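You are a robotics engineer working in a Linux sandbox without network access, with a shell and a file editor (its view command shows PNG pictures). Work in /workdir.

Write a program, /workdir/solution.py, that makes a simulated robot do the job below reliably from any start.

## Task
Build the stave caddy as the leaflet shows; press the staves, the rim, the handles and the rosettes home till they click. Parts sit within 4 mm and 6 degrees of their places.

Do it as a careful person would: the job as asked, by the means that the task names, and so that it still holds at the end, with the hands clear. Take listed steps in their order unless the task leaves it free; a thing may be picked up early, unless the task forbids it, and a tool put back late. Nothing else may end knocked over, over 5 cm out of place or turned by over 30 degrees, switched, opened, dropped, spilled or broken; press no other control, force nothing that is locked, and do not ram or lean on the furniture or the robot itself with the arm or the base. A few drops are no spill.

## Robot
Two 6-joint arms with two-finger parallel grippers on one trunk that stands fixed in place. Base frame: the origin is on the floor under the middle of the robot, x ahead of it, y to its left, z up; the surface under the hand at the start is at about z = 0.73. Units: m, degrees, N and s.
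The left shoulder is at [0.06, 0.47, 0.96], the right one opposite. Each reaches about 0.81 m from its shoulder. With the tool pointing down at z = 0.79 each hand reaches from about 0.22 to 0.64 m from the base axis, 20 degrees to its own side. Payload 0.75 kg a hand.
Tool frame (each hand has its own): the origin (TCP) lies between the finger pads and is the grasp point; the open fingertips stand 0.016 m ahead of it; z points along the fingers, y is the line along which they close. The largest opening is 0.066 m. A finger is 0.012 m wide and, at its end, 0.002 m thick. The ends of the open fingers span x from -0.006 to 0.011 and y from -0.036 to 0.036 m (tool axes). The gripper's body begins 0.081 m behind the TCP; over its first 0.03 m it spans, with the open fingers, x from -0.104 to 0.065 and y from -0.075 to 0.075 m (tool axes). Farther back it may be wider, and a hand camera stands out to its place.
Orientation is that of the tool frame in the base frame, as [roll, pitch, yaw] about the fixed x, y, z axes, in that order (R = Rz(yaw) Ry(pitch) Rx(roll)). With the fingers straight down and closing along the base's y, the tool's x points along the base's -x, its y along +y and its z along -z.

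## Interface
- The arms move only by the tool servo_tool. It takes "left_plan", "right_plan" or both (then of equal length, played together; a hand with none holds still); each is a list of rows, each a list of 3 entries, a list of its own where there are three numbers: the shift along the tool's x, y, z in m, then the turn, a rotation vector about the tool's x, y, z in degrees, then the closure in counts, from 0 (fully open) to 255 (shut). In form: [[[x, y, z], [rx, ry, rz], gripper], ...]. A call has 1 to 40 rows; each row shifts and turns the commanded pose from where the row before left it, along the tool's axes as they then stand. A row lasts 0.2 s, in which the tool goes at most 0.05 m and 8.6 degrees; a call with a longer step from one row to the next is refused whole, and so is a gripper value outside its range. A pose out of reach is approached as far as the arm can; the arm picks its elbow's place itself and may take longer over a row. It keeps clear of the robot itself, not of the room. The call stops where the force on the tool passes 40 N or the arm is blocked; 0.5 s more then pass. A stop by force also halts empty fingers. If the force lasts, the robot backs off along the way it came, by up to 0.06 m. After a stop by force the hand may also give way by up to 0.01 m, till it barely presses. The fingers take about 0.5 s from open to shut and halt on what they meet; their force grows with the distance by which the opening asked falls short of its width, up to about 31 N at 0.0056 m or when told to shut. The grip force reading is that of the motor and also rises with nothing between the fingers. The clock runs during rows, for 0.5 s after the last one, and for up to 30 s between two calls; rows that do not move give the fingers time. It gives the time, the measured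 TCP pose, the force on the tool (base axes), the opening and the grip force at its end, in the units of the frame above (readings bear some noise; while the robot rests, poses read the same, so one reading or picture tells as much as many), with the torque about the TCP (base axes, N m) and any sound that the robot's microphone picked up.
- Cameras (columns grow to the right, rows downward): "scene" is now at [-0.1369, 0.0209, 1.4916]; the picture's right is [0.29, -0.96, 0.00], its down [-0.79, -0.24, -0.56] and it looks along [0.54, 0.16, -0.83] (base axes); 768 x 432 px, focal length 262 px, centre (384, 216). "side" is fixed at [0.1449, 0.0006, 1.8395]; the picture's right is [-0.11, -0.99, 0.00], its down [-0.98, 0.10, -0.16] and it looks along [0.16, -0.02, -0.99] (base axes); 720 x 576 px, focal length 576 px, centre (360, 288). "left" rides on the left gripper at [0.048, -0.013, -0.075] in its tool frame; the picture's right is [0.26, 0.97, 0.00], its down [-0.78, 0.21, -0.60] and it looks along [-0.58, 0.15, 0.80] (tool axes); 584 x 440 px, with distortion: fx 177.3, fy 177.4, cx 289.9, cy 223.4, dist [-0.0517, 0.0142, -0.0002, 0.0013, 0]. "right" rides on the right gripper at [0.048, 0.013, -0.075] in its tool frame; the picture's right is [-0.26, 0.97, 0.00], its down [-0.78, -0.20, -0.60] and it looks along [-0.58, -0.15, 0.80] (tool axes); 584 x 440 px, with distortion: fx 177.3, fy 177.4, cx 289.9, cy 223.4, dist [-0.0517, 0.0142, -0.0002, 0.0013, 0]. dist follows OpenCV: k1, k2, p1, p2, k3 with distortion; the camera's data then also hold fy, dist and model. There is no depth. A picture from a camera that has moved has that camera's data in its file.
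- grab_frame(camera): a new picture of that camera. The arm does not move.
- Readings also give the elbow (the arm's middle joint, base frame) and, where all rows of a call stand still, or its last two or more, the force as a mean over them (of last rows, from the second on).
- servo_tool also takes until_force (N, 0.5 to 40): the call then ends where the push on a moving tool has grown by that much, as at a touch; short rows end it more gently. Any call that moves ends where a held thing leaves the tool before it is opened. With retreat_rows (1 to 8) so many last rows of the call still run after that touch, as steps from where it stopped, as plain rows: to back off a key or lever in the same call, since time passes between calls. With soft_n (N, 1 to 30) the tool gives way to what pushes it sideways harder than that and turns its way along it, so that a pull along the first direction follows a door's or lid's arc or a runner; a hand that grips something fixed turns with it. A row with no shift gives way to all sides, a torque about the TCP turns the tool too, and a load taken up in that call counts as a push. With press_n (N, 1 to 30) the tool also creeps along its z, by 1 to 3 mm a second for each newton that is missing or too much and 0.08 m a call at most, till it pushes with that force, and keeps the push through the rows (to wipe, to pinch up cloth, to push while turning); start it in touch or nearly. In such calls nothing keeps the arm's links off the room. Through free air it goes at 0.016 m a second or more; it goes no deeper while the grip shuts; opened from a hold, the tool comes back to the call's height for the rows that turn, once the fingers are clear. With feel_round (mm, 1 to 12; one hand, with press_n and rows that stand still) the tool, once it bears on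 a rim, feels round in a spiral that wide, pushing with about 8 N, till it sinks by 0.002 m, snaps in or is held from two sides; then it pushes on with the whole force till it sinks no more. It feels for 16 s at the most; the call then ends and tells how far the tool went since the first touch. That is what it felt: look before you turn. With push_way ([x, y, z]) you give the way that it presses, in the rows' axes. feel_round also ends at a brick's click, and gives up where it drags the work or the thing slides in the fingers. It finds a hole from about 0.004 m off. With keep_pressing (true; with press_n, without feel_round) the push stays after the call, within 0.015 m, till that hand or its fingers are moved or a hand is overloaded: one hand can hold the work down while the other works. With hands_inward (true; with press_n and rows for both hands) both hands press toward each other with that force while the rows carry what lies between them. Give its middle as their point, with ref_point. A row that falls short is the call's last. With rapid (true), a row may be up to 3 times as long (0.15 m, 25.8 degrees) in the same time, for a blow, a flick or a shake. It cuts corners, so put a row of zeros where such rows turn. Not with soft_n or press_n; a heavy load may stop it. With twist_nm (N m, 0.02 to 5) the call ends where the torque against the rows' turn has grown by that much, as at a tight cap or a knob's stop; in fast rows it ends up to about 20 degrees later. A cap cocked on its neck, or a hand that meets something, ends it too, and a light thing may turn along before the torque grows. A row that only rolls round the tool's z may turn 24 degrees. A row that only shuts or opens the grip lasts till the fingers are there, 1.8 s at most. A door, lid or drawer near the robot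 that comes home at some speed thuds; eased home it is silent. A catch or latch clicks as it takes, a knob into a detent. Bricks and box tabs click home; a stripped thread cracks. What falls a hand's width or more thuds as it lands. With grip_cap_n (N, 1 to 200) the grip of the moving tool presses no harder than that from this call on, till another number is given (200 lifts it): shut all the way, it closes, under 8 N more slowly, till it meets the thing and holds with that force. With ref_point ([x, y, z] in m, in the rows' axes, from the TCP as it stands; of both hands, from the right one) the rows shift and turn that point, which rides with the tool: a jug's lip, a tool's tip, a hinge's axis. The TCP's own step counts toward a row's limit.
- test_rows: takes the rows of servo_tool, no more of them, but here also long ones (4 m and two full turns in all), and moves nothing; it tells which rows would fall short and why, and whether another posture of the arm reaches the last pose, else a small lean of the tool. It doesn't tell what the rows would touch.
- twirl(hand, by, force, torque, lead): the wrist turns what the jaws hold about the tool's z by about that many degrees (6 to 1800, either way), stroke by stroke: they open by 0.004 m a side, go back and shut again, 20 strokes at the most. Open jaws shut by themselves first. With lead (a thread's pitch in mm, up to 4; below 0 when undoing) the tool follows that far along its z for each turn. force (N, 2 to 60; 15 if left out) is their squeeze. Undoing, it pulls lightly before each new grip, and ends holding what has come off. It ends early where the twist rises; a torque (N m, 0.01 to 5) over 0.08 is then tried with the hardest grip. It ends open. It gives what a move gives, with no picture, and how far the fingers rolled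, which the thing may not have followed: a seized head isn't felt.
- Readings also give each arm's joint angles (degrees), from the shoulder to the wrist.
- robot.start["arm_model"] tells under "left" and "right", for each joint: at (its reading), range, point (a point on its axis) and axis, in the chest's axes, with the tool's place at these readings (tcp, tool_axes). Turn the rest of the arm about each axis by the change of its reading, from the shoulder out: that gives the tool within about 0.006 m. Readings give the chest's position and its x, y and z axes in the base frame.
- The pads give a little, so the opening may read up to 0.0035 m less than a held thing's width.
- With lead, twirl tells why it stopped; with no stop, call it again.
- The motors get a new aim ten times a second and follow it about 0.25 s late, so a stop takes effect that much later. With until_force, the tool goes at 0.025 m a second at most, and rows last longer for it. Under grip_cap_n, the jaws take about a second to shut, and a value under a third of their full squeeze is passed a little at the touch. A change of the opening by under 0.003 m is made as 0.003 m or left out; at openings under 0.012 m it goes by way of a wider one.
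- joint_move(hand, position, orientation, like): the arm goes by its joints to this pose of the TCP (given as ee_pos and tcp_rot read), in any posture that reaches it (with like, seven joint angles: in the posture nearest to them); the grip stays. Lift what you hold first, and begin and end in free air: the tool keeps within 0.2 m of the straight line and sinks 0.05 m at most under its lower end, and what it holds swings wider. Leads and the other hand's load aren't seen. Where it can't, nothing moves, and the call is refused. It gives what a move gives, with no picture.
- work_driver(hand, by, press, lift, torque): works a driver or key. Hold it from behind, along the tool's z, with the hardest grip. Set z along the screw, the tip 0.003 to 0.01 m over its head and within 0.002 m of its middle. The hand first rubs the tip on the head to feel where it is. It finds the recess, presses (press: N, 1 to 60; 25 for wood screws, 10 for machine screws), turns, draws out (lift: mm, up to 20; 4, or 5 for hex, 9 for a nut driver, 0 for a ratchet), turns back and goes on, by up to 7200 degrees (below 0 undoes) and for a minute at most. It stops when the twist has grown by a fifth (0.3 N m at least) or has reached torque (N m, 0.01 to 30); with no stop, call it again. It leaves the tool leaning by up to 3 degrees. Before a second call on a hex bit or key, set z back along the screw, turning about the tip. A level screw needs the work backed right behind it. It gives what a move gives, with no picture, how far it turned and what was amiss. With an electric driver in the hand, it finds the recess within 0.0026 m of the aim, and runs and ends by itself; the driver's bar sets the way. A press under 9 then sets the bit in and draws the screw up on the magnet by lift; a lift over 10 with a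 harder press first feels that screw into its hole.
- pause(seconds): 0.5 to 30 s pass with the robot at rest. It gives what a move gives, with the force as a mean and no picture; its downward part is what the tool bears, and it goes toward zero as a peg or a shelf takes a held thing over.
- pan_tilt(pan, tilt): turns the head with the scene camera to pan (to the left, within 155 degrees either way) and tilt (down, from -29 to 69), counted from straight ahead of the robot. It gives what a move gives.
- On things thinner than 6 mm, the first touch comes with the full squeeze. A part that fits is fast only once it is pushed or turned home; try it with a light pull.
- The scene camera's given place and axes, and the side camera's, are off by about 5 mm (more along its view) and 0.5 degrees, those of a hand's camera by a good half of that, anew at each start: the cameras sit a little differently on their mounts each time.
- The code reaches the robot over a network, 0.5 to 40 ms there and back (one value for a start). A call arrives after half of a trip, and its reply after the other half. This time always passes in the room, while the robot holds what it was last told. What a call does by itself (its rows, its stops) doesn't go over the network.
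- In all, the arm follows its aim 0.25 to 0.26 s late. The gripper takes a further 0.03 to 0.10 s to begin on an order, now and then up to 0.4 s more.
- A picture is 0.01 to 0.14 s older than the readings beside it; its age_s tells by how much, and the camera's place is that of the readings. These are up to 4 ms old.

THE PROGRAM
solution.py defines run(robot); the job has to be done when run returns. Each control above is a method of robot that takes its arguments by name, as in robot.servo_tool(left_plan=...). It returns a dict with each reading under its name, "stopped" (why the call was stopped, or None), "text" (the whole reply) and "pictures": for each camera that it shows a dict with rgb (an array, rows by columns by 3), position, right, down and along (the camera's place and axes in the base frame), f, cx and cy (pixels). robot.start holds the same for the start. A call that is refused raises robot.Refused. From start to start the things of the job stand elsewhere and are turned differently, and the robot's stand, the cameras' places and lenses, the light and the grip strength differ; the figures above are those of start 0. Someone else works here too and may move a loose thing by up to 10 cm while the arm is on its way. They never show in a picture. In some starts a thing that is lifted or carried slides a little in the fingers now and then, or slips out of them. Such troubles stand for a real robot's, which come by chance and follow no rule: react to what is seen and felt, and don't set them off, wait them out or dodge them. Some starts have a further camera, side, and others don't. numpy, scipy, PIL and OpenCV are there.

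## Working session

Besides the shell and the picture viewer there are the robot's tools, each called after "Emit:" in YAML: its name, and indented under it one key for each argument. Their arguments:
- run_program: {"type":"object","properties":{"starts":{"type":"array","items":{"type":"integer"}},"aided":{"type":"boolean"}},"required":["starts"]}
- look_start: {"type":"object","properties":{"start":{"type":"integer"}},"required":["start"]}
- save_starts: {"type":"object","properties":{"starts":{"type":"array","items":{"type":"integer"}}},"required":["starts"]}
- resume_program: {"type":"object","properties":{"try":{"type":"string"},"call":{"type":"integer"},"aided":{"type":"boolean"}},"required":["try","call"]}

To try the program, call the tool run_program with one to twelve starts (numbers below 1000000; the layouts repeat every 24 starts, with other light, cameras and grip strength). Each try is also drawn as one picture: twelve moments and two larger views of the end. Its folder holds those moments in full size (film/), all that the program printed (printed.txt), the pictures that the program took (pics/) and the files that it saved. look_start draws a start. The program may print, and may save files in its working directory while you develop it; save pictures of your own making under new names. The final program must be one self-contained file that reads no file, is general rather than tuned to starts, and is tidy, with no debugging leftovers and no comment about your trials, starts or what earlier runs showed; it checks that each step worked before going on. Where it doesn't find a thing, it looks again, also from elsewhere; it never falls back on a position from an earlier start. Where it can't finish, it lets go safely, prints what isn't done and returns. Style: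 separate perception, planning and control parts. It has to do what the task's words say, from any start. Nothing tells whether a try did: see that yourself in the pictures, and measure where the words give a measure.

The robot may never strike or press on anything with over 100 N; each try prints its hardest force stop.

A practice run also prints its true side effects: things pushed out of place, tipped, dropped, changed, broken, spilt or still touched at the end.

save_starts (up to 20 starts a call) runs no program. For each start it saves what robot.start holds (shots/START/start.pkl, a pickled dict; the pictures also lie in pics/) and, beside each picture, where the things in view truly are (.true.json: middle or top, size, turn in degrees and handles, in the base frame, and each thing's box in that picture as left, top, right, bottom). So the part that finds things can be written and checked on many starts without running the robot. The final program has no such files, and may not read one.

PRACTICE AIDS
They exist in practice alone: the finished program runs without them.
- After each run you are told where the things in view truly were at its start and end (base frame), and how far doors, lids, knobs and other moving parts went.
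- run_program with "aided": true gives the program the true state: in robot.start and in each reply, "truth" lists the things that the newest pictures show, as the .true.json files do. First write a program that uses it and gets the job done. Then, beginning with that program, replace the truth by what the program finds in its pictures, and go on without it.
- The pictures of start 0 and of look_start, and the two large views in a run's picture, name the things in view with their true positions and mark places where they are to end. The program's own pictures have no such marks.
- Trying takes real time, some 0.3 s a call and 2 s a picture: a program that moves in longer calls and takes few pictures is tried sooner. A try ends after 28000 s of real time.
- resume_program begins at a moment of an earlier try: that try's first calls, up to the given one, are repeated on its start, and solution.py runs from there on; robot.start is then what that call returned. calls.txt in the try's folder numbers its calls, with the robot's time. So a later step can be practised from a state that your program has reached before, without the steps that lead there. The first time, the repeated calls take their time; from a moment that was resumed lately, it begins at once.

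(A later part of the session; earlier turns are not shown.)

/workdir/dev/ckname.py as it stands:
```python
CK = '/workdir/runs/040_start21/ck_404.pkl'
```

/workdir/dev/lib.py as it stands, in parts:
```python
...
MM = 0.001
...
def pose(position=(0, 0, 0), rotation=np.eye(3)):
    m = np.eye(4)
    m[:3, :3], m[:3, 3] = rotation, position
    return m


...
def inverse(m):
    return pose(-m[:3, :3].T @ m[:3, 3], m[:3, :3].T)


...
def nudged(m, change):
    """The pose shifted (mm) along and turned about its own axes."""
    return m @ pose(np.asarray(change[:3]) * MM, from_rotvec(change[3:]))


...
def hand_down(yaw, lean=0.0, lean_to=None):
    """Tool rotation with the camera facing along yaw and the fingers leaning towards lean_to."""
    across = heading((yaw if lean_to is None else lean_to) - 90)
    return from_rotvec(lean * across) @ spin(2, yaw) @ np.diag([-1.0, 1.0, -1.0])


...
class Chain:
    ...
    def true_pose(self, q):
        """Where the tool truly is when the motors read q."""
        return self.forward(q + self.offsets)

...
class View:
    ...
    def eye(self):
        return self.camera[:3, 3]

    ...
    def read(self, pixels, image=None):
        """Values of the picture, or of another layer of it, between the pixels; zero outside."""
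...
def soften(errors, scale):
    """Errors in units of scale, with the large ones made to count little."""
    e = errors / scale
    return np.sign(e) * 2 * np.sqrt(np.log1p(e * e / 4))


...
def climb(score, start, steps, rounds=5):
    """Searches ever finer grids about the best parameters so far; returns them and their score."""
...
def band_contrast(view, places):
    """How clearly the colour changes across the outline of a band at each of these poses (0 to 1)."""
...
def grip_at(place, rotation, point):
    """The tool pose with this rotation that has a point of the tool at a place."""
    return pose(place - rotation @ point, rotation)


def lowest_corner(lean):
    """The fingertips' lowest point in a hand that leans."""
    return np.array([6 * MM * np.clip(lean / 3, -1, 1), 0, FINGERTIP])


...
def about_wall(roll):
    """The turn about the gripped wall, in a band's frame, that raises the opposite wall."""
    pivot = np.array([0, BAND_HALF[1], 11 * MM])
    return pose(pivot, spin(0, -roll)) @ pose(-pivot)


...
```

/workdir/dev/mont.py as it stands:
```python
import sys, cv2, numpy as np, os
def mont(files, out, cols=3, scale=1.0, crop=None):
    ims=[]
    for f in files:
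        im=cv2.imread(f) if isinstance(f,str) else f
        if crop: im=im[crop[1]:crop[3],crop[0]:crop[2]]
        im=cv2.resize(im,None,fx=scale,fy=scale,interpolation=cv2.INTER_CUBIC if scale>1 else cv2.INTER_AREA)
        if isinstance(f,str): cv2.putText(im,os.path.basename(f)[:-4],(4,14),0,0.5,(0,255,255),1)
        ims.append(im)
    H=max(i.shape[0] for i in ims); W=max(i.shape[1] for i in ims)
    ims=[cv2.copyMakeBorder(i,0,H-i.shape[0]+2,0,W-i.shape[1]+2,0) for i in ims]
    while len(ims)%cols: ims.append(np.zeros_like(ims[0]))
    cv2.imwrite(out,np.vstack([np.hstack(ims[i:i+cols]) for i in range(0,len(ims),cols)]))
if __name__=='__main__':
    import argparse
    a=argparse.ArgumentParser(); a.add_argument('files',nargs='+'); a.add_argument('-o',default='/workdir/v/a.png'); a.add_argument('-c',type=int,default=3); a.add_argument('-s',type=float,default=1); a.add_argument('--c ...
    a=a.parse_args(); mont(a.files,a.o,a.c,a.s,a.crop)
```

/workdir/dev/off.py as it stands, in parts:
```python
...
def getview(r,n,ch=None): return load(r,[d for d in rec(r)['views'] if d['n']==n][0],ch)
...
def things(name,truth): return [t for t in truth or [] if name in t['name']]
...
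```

```bash
cd /workdir/dev; cat > h11.py <<'E'
from off import *
import re
def sight(views, tools, load, sr, rolls):
    def slid(trial):
        return nudged(np.eye(4), (trial[0], 0, trial[1], 0, trial[2], 0)) @ load @ about_wall(-trial[3])
    def score(trials):
        loads = np.array([slid(trial) for trial in trials])
        loads = np.diag([1, 0.985, 1, 1]) @ loads
        contrast = np.mean([band_contrast(view, tool @ loads) for view, tool in zip(views, tools)], 0)
        return contrast - 0.008 * (soften(trials / (5, 1.5, 2, sr), 1) ** 2).sum(1)
    trials = np.array(list(itertools.product(np.arange(-9.6, 9.7, 1.6), (-3, 0, 3, 6), range(-15, 16, 3), rolls)))
    best, contrast = climb(score, trials[score(trials).argmax()], (1, 2, 2, 1.5))
    return best, contrast
for f in sorted(glob.glob('/workdir/runs/046_*')):
    log=open(f+'/log.txt').read()
    for m in re.finditer(r'band grip \[[^\n]*\[([^\n]*?)\]\n(?:(?!band grip).)*?reached \[(.*?)\](?:(?!band grip).)*?\[(\d+)\] held band ',log,re.S):
        g=np.array(m.group(1).split(),float); miss=np.array(m.group(2).split(),float); n=int(m.group(3)); v=getview(f,n)
        lean=float(m.group(0).split('\n')[0].split('] ')[1].split()[2])
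        yaw=0 if g[0]<0 else 180; cands=[grip_at(np.array([18*np.sign(g[0]),48,4.5])*MM,hand_down(yaw,l),lowest_corner(l)*[.5,0,1]) for l in (lean,-lean)]
        grip=min(cands,key=lambda c:np.linalg.norm(c[:3,3]/MM-g))@pose(miss*MM*[1,0,1])
        load=inverse(about_wall(4.4)@grip); T=v.chain.true_pose(v.joints)
        on=[t for t in things('band',v.truth) if t['centre'][2]>0.84]
        t0=time.time()
        print(f[-2:],n,'true tilt',on[0]['tilt'] if on else None,'z',round(on[0]['centre'][2]*1000-841-((T@load)[2,3]*1000-832)) if on else None,*['%s %.2f'%sight([v],[T],load,sr,ro) for sr,ro in ((0.7,[0]),(3,(0,4,8,12)))],'%.1f'%(time.time()-t0))
E
python h11.py
```

```text
25 434 true tilt 3 z 2 [1.05 1.31 0.   0.54] 0.80 [ 1.24 -0.19  0.    1.86] 0.82 0.4
25 485 true tilt None z None [-4.8  0.   0.   0. ] 0.34 [-12.37  -0.77  -6.43  11.01] 0.37 0.3
25 519 true tilt 2 z 3 [ 1.19 -0.12 -0.69 -0.36] 0.64 [ 0.91 -0.09 -0.42 -0.61] 0.64 0.3
26 396 true tilt 1 z -1 [-0.    1.21  0.    0.96] 0.80 [-0.    0.02  0.    2.01] 0.82 0.3
26 439 true tilt 4 z -4 [ 1.06 -1.89  1.08 -0.15] 0.59 [ 0.94 -0.23  0.81  6.28] 0.69 0.3
26 471 true tilt 2 z -1 [1.35 1.48 0.5  1.14] 0.74 [ 1.21 -0.02  0.77  2.35] 0.77 0.3
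26 502 true tilt 2 z -1 [-0.3   2.45 -0.5   1.41] 0.67 [-0.39  0.27 -0.6   3.04] 0.71 0.3
28 409 true tilt 1 z -1 [ 0.76  1.48 -2.06  0.31] 0.77 [ 0.79  0.1  -0.27  1.35] 0.78 0.4
28 440 true tilt 1 z 0 [-1.24  0.79  1.19  0.83] 0.68 [-1.05  0.02  1.    1.2 ] 0.69 0.3
28 471 true tilt 1 z 1 [-0.64  0.79  0.81  0.22] 0.76 [-0.64 -0.5   0.81  1.19] 0.76 0.3
28 500 true tilt 1 z 1 [-0.7   0.79  0.48  0.31] 0.73 [-0.94  0.08  0.69  1.05] 0.74 0.3
30 375 true tilt 2 z 1 [ 1.9   0.42 -0.6   0.51] 0.78 [ 1.81 -0.29 -0.38  0.82] 0.78 0.3
30 404 true tilt 4 z -5 [-0.49 -0.1   1.38 -0.37] 0.54 [-0.    1.08 -0.92  4.  ] 0.60 0.3
30 437 true tilt 8 z -8 [-0.    0.83 -0.4   0.9 ] 0.65 [-0.3   0.31  1.23  9.86] 0.71 0.3
30 466 true tilt 2 z 0 [-1.11  0.52 -0.48  1.5 ] 0.72 [-1.15 -0.02  0.    1.99] 0.75 0.3
31 395 true tilt 1 z -1 [-0.94  2.59 -0.42  0.67] 0.76 [-0.94  0.5   0.06  1.87] 0.78 0.3
31 424 true tilt 15 z -19 [2.09 2.5  3.31 0.15] 0.47 [1.99 1.37 3.81 0.87] 0.48 0.3
31 448 true tilt 10 z -10 [-0.25  0.48  2.    0.  ] 0.65 [-1.6   1.    5.29  9.5 ] 0.69 0.3
31 477 true tilt 1 z 1 [-1.85  0.81  0.    0.22] 0.74 [-2.14  0.    0.31  1.13] 0.75 0.3
34 395 true tilt 1 z -1 [-0.    1.69  0.48  0.99] 0.78 [-0.   -0.02  0.48  2.5 ] 0.81 0.3
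34 430 true tilt 3 z -2 [-6.95  7.59  0.9   0.67] 0.57 [-6.64 -0.31  0.48  4.81] 0.63 0.3
34 462 true tilt 1 z 0 [0.61 0.52 1.   1.5 ] 0.74 [ 0.85 -1.    0.79  2.5 ] 0.77 0.4
34 497 true tilt 4 z -4 [ 1.   -0.48  0.    0.36] 0.61 [ 0.76 -0.02  0.    6.35] 0.71 0.3
36 467 true tilt 2 z 2 [ 1.29 -0.29  0.63  0.  ] 0.76 [ 1.29  0.19  0.63 -0.36] 0.77 0.3
36 498 true tilt 4 z -5 [ 0.55 -0.48  1.41 -0.15] 0.61 [0.39 0.31 1.81 4.22] 0.63 0.3
36 526 true tilt 1 z 0 [-0.94  1.52  1.06  0.36] 0.75 [-0.6  -0.06  0.02  0.96] 0.76 0.3
36 555 true tilt 2 z 1 [-2.45  0.    0.69  0.22] 0.76 [-2.   -0.77  0.31  1.03] 0.76 0.3
38 403 true tilt 1 z 2 [1.6  0.42 0.48 0.36] 0.80 [1.6  0.   0.21 0.47] 0.80 0.3
38 450 true tilt 2 z 0 [-0.46  1.23 -0.19  0.36] 0.68 [-0.46  0.1   0.29  1.05] 0.68 0.4
38 482 true tilt 2 z 2 [-2.3  -0.77  0.58  0.  ] 0.76 [-2.3  -0.77  0.58  0.  ] 0.76 0.3
38 513 true tilt 2 z 2 [-1.6   0.79  0.    0.83] 0.73 [-1.84  0.08  0.48  1.5 ] 0.75 0.3
46 398 true tilt None z None [3.35 1.1  1.9  0.  ] 0.36 [ 4.14  1.23 -0.19  2.86] 0.36 0.3
46 425 true tilt None z None [-1.11  0.    1.58  0.  ] 0.34 [ 1.94  0.   -6.    4.  ] 0.34 0.3
46 449 true tilt None z None [ 3.1   1.19  0.5  -0.36] 0.35 [3.2  0.   0.29 8.  ] 0.38 0.3
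46 474 true tilt 8 z -2 [ 2.95 -8.55  2.38 -0.22] 0.52 [ 1.85 -0.37  2.5   7.31] 0.61 0.3
```

```bash
cd /workdir/dev && ls && wc -l src/* && cat build.sh res.sh && cat src/00_head* src/05_kit* src/50_control*
```

```text
an2.py
an3.py
an4.py
an5.py
an6.py
an7.py
an8.py
an9.py
b1.pkl
b1.py
b2.pkl
b2.py
b3.py
b4.pkl
b4.py
b4.txt
b5.py
b6.py
b7.py
build.sh
cal1.pkl
cal1.py
cal2.py
cal3.pkl
cal3.py
cal4.py
ch_006_start0.pkl
ch_006_start3.pkl
ckname.py
devlog.py
e1.py
e10.py
e11.py
e12.py
e13.py
e14.py
e15.py
e16.py
e2.py
e20.py
e21.py
e22.py
e23.py
e3.py
e4.py
e5.py
e6.py
e7.py
e8.py
e9.py
ed.py
fing.pkl
fing.py
fing2.py
geo.py
h1.py
h10.py
h11.py
h2.py
h3.py
h4.py
h5.py
h6.py
h7.py
h8.py
h9.py
hb.pkl
hb.py
k1.py
lib.py
m1.py
m2.py
m3.py
m4.py
m5.py
m6.py
m7.py
mont.py
off.py
p1.py
plot.py
q.py
r1.py
r2.pkl
r2.py
r3.py
r4.py
r5.py
res.sh
ro1.py
ro2.py
ro3.py
ro4.py
s1.pkl
s1.py
s2.py
s3.py
s4.py
src
t1.py
t2.py
t3.py
t4.py
t5.py
t6.py
t7.py
t8.py
t9.npy
t9.py
tb.py
views.py
vp.py
x2.py
x_base.py
   121 src/00_head.py
    51 src/05_kit.py
    80 src/10_robot.py
   190 src/20_view.py
   105 src/30_holes.py
    39 src/35_calib.py
   196 src/40_edges.py
    23 src/41_table.py
    83 src/42_staves.py
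    47 src/43_pad.py
   132 src/44_bands.py
    51 src/46_rim.py
    83 src/47_handle.py
    36 src/48_caddy.py
   217 src/50_control.py
   214 src/60_plan.py
   262 src/70_job.py
   377 src/80_steps.py
   177 src/82_top.py
    16 src/90_run.py
  2500 total
#!/bin/bash
# usage: build.sh [extra files...]  -> dev/lib.py (library) and solution.py (library + extras)
cd /workdir/dev
cat src/*.py > lib.py
cat lib.py "$@" > ../solution.py
#!/bin/bash
# usage: res.sh RUN CALL script -> builds a solution that resumes from that checkpoint
cd /workdir/dev; echo "CK = '/workdir/runs/$1/ck_$2.pkl'" > ckname.py; ls /workdir/runs/$1/ck_$2.pkl >/dev/null && ./build.sh devlog.py ckname.py $3 && python -c "import lib"
"""Builds the stave caddy: pad, ten staves, four bands, rim, two handles and two rosettes.

Sections: geometry, kit and robot data, perception, control, planning, the job.
Lengths are in metres, angles in degrees, poses are 4 x 4 matrices in the base frame.
"""
import contextlib
import copy
import functools
import itertools

import cv2
import numpy as np
from scipy import ndimage
from scipy.optimize import least_squares
from scipy.spatial.transform import Rotation

MM = 0.001
UP = np.array([0.0, 0.0, 1.0])


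def note(*words):
    pass


class Trouble(Exception):
    """A step has not worked out."""


# ======================================================================================
# Geometry
# ======================================================================================

def spin(axis, angle):
    """Rotation matrix about the x (0), y (1) or z (2) axis."""
    c, s = np.cos(np.radians(angle)), np.sin(np.radians(angle))
    i, j = (axis + 1) % 3, (axis + 2) % 3
    m = np.eye(3)
    m[i, i], m[i, j], m[j, i], m[j, j] = c, -s, s, c
    return m


def from_rotvec(vector):
    return cv2.Rodrigues(np.radians(np.asarray(vector, float)))[0]


def to_rotvec(matrix):
    return Rotation.from_matrix(matrix).as_rotvec(degrees=True)


def turn_onto(a, b):
    """The shortest rotation that takes one direction to another."""
    axis = np.cross(a, b)
    return from_rotvec(unit(axis) * np.degrees(np.arctan2(np.linalg.norm(axis), np.dot(a, b))))


def pose(position=(0, 0, 0), rotation=np.eye(3)):
    m = np.eye(4)
    m[:3, :3], m[:3, 3] = rotation, position
    return m


def flat_pose(x, y, z, yaw):
    return pose((x, y, z), spin(2, yaw))


def inverse(m):
    return pose(-m[:3, :3].T @ m[:3, 3], m[:3, :3].T)


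def apply(m, points):
    return np.asarray(points, float) @ m[:3, :3].T + m[:3, 3]


def shifted(m, shift):
    return pose(m[:3, 3] + shift, m[:3, :3])


def nudged(m, change):
    """The pose shifted (mm) along and turned about its own axes."""
    return m @ pose(np.asarray(change[:3]) * MM, from_rotvec(change[3:]))


def blend(a, b, share):
    turn = from_rotvec(share * to_rotvec(a[:3, :3].T @ b[:3, :3]))
    return pose(a[:3, 3] + share * (b[:3, 3] - a[:3, 3]), a[:3, :3] @ turn)


def gap(a, b):
    """Distance and angle between two poses."""
    return np.linalg.norm(a[:3, 3] - b[:3, 3]), np.linalg.norm(to_rotvec(a[:3, :3].T @ b[:3, :3]))


def unit(v):
    v = np.asarray(v, float)
    return v / np.maximum(np.linalg.norm(v, axis=-1, keepdims=True), 1e-12)


def bearing(v):
    return np.degrees(np.arctan2(v[1], v[0]))


def heading(angle):
    return spin(2, angle)[:, 0]


def yaw_of(m):
    return bearing(m[:3, 0])


def tilt_of(m):
    return np.degrees(np.arccos(np.clip(m[2, 2], -1, 1)))


def wrap(angle, period=360.0):
    return (angle + period / 2) % period - period / 2


def hand_down(yaw, lean=0.0, lean_to=None):
    """Tool rotation with the camera facing along yaw and the fingers leaning towards lean_to."""
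    across = heading((yaw if lean_to is None else lean_to) - 90)
    return from_rotvec(lean * across) @ spin(2, yaw) @ np.diag([-1.0, 1.0, -1.0])


# ======================================================================================
# The kit, as the leaflet shows it
# ======================================================================================

def rectangle(x, y, z=0.0):
    return np.array([(x, y, z), (-x, y, z), (-x, -y, z), (x, -y, z)], float) * MM


def cuboid(x, y, low, high, middle=(0, 0)):
    return np.vstack([rectangle(x, y, low), rectangle(x, y, high)]) + np.array([*middle, 0]) * MM


def frame(x, y, inner_x, inner_y, height):
    """The corners of a frame's four bars."""
    return [bar for side in (-1, 1) for bar in (cuboid(x, (y - inner_y) / 2, 0, height, (0, side * (y + inner_y) / 2)),
                                                cuboid((x - inner_x) / 2, y, 0, height, (side * (x + inner_x) / 2, 0)))]


TABLE, TRAY = 0.730, 0.738
BASE_HALF, BASE_TOP = (68 * MM, 52 * MM), 0.748
STAVE_HOLES = np.vstack([rectangle(36, 38), rectangle(54, 18), rectangle(0, 38)[::2]])
HOLE_RADIUS, HOLE_DEPTH = 4.65 * MM, 12 * MM
PAD_HALF, PAD_THICKNESS, PAD_ROUNDING = (46 * MM, 29 * MM), 14 * MM, 2.5 * MM
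PAD_BODY = cuboid(46, 29, 0, 13)
STAVE_LENGTH, STAVE_RADIUS, STAVE_END_RADIUS, STAVE_TAPER = 96 * MM, 4.5 * MM, 3 * MM, 3 * MM
STAVE_TOP = BASE_TOP - HOLE_DEPTH + STAVE_LENGTH
STAVE_BODY, STAVE_CORE = cuboid(7, 7, -2, 96), cuboid(4.7, 4.7, 12, 96)
BANDS = ["black", "cream", "pink", "brown"]
BAND_HALF, BAND_CORNER, BAND_WALL, BAND_HEIGHT = (64 * MM, 48 * MM), 12 * MM, 7 * MM, 18 * MM
BAND_BODY = frame(68, 52, 60, 44, 18)
HANDLE_HOLES = rectangle(54, 34)
ROSETTE_HOLES = rectangle(18, 38)[1::2]
RIM_HOLES = np.vstack([STAVE_HOLES, HANDLE_HOLES, ROSETTE_HOLES])
RIM_THICKNESS, RIM_WINDOW = 12 * MM, (44.5 * MM, 29.5 * MM)
RIM_BODY = [bar - RIM_THICKNESS * UP for bar in frame(68, 52, 44, 29, 12)]
HANDLE_CORNERS = np.array([(39.8, 0, 3.3), (30.8, 0, 39), (-30.8, 0, 39), (-39.8, 0, 3.3)]) * MM
HANDLE_RADIUS, HANDLE_PEG, HANDLE_TOP = 4.2 * MM, 9 * MM, 43 * MM
HANDLE_BODY = np.vstack([rectangle(46, 6, -2), rectangle(36, 6, 45)])
HANDLE_SEATS = [flat_pose(x * MM, 0, 0, 90) for x in (54, -54)]
# A rosette's heights are counted from the end of its pin.
ROSETTE_RADIUS, ROSETTE_PIN, ROSETTE_FACE = 15 * MM, 10 * MM, 18 * MM
HEART_RADIUS, HEART_TOP = 7.1 * MM, 22 * MM
ROSETTE_BODY = cuboid(16, 16, 10, 23)

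# The right tray's fixed racks, in the frame of the stave rack.
RACK_PLACES = np.array([(x, y, 0) for x in (-22.5, 22.5) for y in (100, 50, 0, -50, -100)]) * MM
HANDLE_RACK, ROSETTE_RACK = flat_pose(-0.103, 0.082, 0, 0), flat_pose(-0.114, -0.0675, 0, 0)
HANDLE_SLOTS = [HANDLE_RACK @ flat_pose(0, y * MM, 12 * MM, 0) for y in (28, -28)]
RACK_HEIGHT, RACK_HOLE_RADIUS, TRAY_MIDDLE = 14 * MM, 5.1 * MM, (-0.116, 0, 0)

# ======================================================================================
# Control
# ======================================================================================

STIFFNESS = np.array([43.0, 265.0, 227.0, 10.4, 37.0, 10.4])
# How far each joint's aim lies beyond the joint while it turns down (first row) or up;
# for the shoulder, per metre of reach.
TRAILS = np.array([[-0.27, -4.0, -0.8, -0.15, -0.3, -0.25], [0.27, -1.1, 0.0, 0.15, -0.05, 0.25]])
OPEN = 66 * MM


def closure_for(width):
    return int(round(np.clip(255 * (1 - width / OPEN), 0, 255)))


class Arm:
    """Drives one arm to true poses, allowing for the sag and the friction of its soft joints."""

    def __init__(self, robot, name):
        self.robot, self.name, self.chain = robot, name, Chain(name)
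        self.closure, self.clicks, self.hooking = 0, 0, None
        self.load, self.load_bodies, self.taken_at = np.eye(4), [cuboid(0, 0, 0, 0)], None
        self.take(robot.start)
        self.assume(self.joints)
        self.trails, self.run_up = TRAILS.copy(), np.zeros(6)

    def take(self, reply):
        rotation = Rotation.from_euler("xyz", reply[self.name + "_tcp_rot"], degrees=True).as_matrix()
        self.joints = self.chain.solve(pose(reply[self.name + "_ee_pos"], rotation))
        self.width = reply[self.name + "_width"]
        self.force = np.array(reply[self.name + "_wrist_force"], float)
        self.reply = reply
        self.clicks += sum(str(reply.get("heard")).count(sound) for sound in ("snap", "click"))

    def assume(self, aim):
        """Takes it that the robot's command stands at these joint aims."""
        self.aim, self.command = np.array(aim), self.chain.forward(aim)
        self.goal, self.trail = self.joints.copy(), aim - self.joints
        self.strain, self.side_push = np.zeros(6), np.zeros(3)

    @property
    def tool(self):
        return self.chain.true_pose(self.joints)

    @property
    def target(self):
        return self.chain.true_pose(self.goal)

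    @property
    def holds(self):
        """Whether something keeps the fingers apart, or has been hooked between them at their present closure."""
        return self.closure == self.hooking or self.width > OPEN * (1 - self.closure / 255) + 2.5 * MM

    def at(self, point):
        """Where a point of the tool is."""
        return apply(self.tool, point)

    def overhang(self):
        """How far below the TCP a held part may reach."""
        corners = apply(self.load, np.vstack(self.load_bodies)) if self.holds else np.zeros((1, 3))
        return np.linalg.norm(corners[:, ::2], axis=1).max()

    def loading(self, q):
        """Scale of each joint's trail: the shoulder's grows with the reach."""
        wrist = self.chain.links(q)[1][4]
        return np.array([1, np.linalg.norm((wrist - self.chain.shoulder)[:2]), 1, 1, 1, 1])

    def jump(self, tool):
        """Goes to a pose by the joints, after which the robot's aim is known exactly."""
        q = self.chain.joints_for(tool)
        aim = self.chain.forward(q)
        angles = Rotation.from_matrix(aim[:3, :3]).as_euler("xyz", degrees=True)
        self.take(self.robot.joint_move(hand=self.name, position=aim[:3, 3].tolist(), orientation=angles.tolist(),
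                                        like=np.insert(q, 2, 0.0).tolist()))
        self.assume(q)

    def rows_to(self, aim, eased):
        """Rows that take the robot's command to these joint aims; eased rows slow down towards the end."""
        start, end = self.command, self.chain.forward(aim)
        distance, angle = gap(start, end)
        count = int(max(distance / 0.047, angle / 8.2)) + 1
        shares = list(np.arange(1, count + 1) / count)
        while eased and (1 - ([0] + shares)[-2]) * (distance + angle * 2 * MM) > 1.5 * MM:
            shares.insert(-1, (1 + ([0] + shares)[-2]) / 2)
        rows = []
        for share in shares:
            step = inverse(self.command) @ blend(start, end, share)
            shift, turn = np.round(step[:3, 3], 4), np.round(to_rotvec(step[:3, :3]), 2)
            rows.append([shift.tolist(), turn.tolist(), self.closure])
            self.command = self.command @ pose(shift, from_rotvec(turn))
        self.aim = np.array(aim)
        return rows

    def send(self, aims, rest=1, **options):
        """Plays these joint aims as rows and waits for some rows more."""
        rows = [row for k, aim in enumerate(aims) for row in self.rows_to(aim, k == len(aims) - 1)]
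        rows += [[[0, 0, 0], [0, 0, 0], self.closure]] * rest
        for first in range(0, len(rows), 40):
            self.take(self.robot.servo_tool(**{self.name + "_plan": rows[first:first + 40]}, **options))
            if "left the tool" in str(self.reply["stopped"]):
                self.hooking = None
            if self.reply["stopped"]:
                self.assume(self.joints + self.trail)
                raise Trouble("the %s arm was stopped: %s" % (self.name, self.reply["stopped"]))
            if "out of reach" in self.reply["text"]:
                self.assume(self.joints + self.trail)
                raise Trouble("the %s arm fell short" % self.name)

    def aims_along(self, waypoints, stride):
        """Joint aims for straight lines through the waypoints, each ahead of its joint by the trail."""
        aims, start = [], self.target
        self.run_up = np.zeros(6)
        for end in waypoints:
            distance, angle = gap(start, end)
            count = int(max(distance / stride, angle / 7.5)) + 1
            for k in range(count):
                q = self.chain.joints_for(blend(start, end, (k + 1) / count))
                step = q - self.goal
                self.run_up = np.where(step * self.run_up > 0, self.run_up + step, step)
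                wanted = np.where(step > 0, self.trails[1], self.trails[0]) * self.loading(q)
                self.trail = self.trail + (wanted - self.trail) * np.clip(np.abs(self.run_up) / 0.05 - 0.5, 0, 1)
                self.goal = q
                aims.append(q + self.trail)
            start = end
        return aims

    def move(self, *waypoints, stride=0.04, rest=1, free=True):
        """Moves through the waypoints; in free air, learns the trails from where it has got to."""
        self.send(self.aims_along(waypoints, stride), rest)
        if free:
            self.goal, self.trail = self.joints.copy(), self.aim - self.joints
            surprise = np.clip(self.trail / self.loading(self.goal) - self.trails, -1, 1)
            self.trails += 0.35 * surprise * [self.run_up < -0.07, self.run_up > 0.07]

    def travel(self, tool, height, width=None):
        """Rises to a height, crosses over without winding up the wrist, and comes down to a pose."""
        start, end = (shifted(m, max(height - m[2, 3], 0) * UP) for m in (self.target, tool))
        first, last = self.chain.solve(start), self.chain.solve(end)
        count = int(np.abs(last - first).max() / 20) + 1
        over = [pose(blend(start, end, share)[:3, 3], self.chain.forward(first + share * (last - first))[:3, :3])
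                for share in np.arange(1, count) / count]
        if width is not None:
            if gap(start, self.target)[0] > MM:
                self.move(start, rest=0, free=False)
            self.closure = closure_for(width)
        self.move(start, *over, end, tool)

    def settle(self, tool, point=(0, 0, 0), within=0.7 * MM, tries=5):
        """Moves until a point of the tool is where this pose puts it."""
        for _ in range(tries):
            distance = np.linalg.norm(self.at(point) - apply(tool, point))
            if distance < within and gap(self.tool, tool)[1] < 0.7:
                break
            self.move(tool, stride=0.01)

    def grip(self, width):
        self.closure, self.hooking = closure_for(width), None
        self.send([], rest=4)

    def bear(self, tool, point, newtons, stride=0.008):
        """Takes a point of the tool to a place, at whatever height it bears, and pushes it down there.

        The aims trail as on a way down, and are strained beyond the joints so that the push is
        straight; what the point then misses sideways is made up for in the next push.
        """
        place = apply(tool, point)
        tool, start = shifted(tool, UP * (self.at(point) - place)), self.target
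        self.goal = self.chain.joints_for(shifted(start, (tool[2, 3] - start[2, 3] + 2 * MM) * UP))
        aims = np.array(self.aims_along([tool], stride))
        aims = np.vstack([aims, aims[-1]])
        levers = self.chain.levers(self.goal + self.chain.offsets, place)
        strain = np.degrees(levers @ (self.side_push - newtons * UP) / STIFFNESS)
        if not self.strain.any():
            aims = np.vstack([aims, aims[-1], aims[-1]])
        strains, self.strain = np.linspace(self.strain, strain, len(aims) + 1)[1:], strain
        self.send(aims + strains)
        miss = (place - self.at(point)) * [1, 1, 0]
        wanted = self.side_push + 0.6 * np.linalg.solve(levers.T / STIFFNESS @ levers, miss) * [1, 1, 0]
        axes = spin(2, bearing(place - self.chain.shoulder))
        self.side_push = axes @ np.clip(wanted @ axes, -6, 6)

    def relax(self):
        """Stops pushing and stays where it is."""
        aim = self.joints + self.trails.mean(0) * self.loading(self.joints)
        self.send(np.linspace(self.aim, aim, 3)[1:])
        self.assume(aim)

    def press(self, tool, point, most, lowest, highest=np.inf):
        """Pushes down at a pose, harder and harder, until a click; returns whether one came.

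        It ends without one at the most force, when the point has sunk below the lowest height,
        or when a fair push leaves it above the highest.
        """
        clicks, pushed = self.clicks, []
        for newtons in np.arange(6, most + 13, 3.5):
            self.bear(tool, point, newtons)
            pushed.append((newtons, *((self.at(point) - apply(tool, point)) / MM).round(1), round(self.force[2], 1)))
            height = self.at(point)[2]
            if self.clicks > clicks or height < lowest or self.force[2] > (most if height < highest else 9):
                break
        note("press", len(pushed), np.array(pushed[0]), np.array(pushed[-1]), self.clicks - clicks)
        self.relax()
        return self.clicks > clicks

    def rise(self, height, stride=0.012):
        self.move(shifted(self.target, height * UP), stride=stride, free=False)

    def past_load(self, view):
        """The view without what the held part hides."""
        return view.behind([apply(self.tool @ self.load, body) for body in self.load_bodies if self.holds])

    def look(self):
        picture = self.robot.grab_frame(camera=self.name)["pictures"][self.name]
        view = View(picture, self.tool @ self.chain.mount(), self.joints.copy(), self.width)
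        mask_fingers(view, self.chain.mount())
        return view
```

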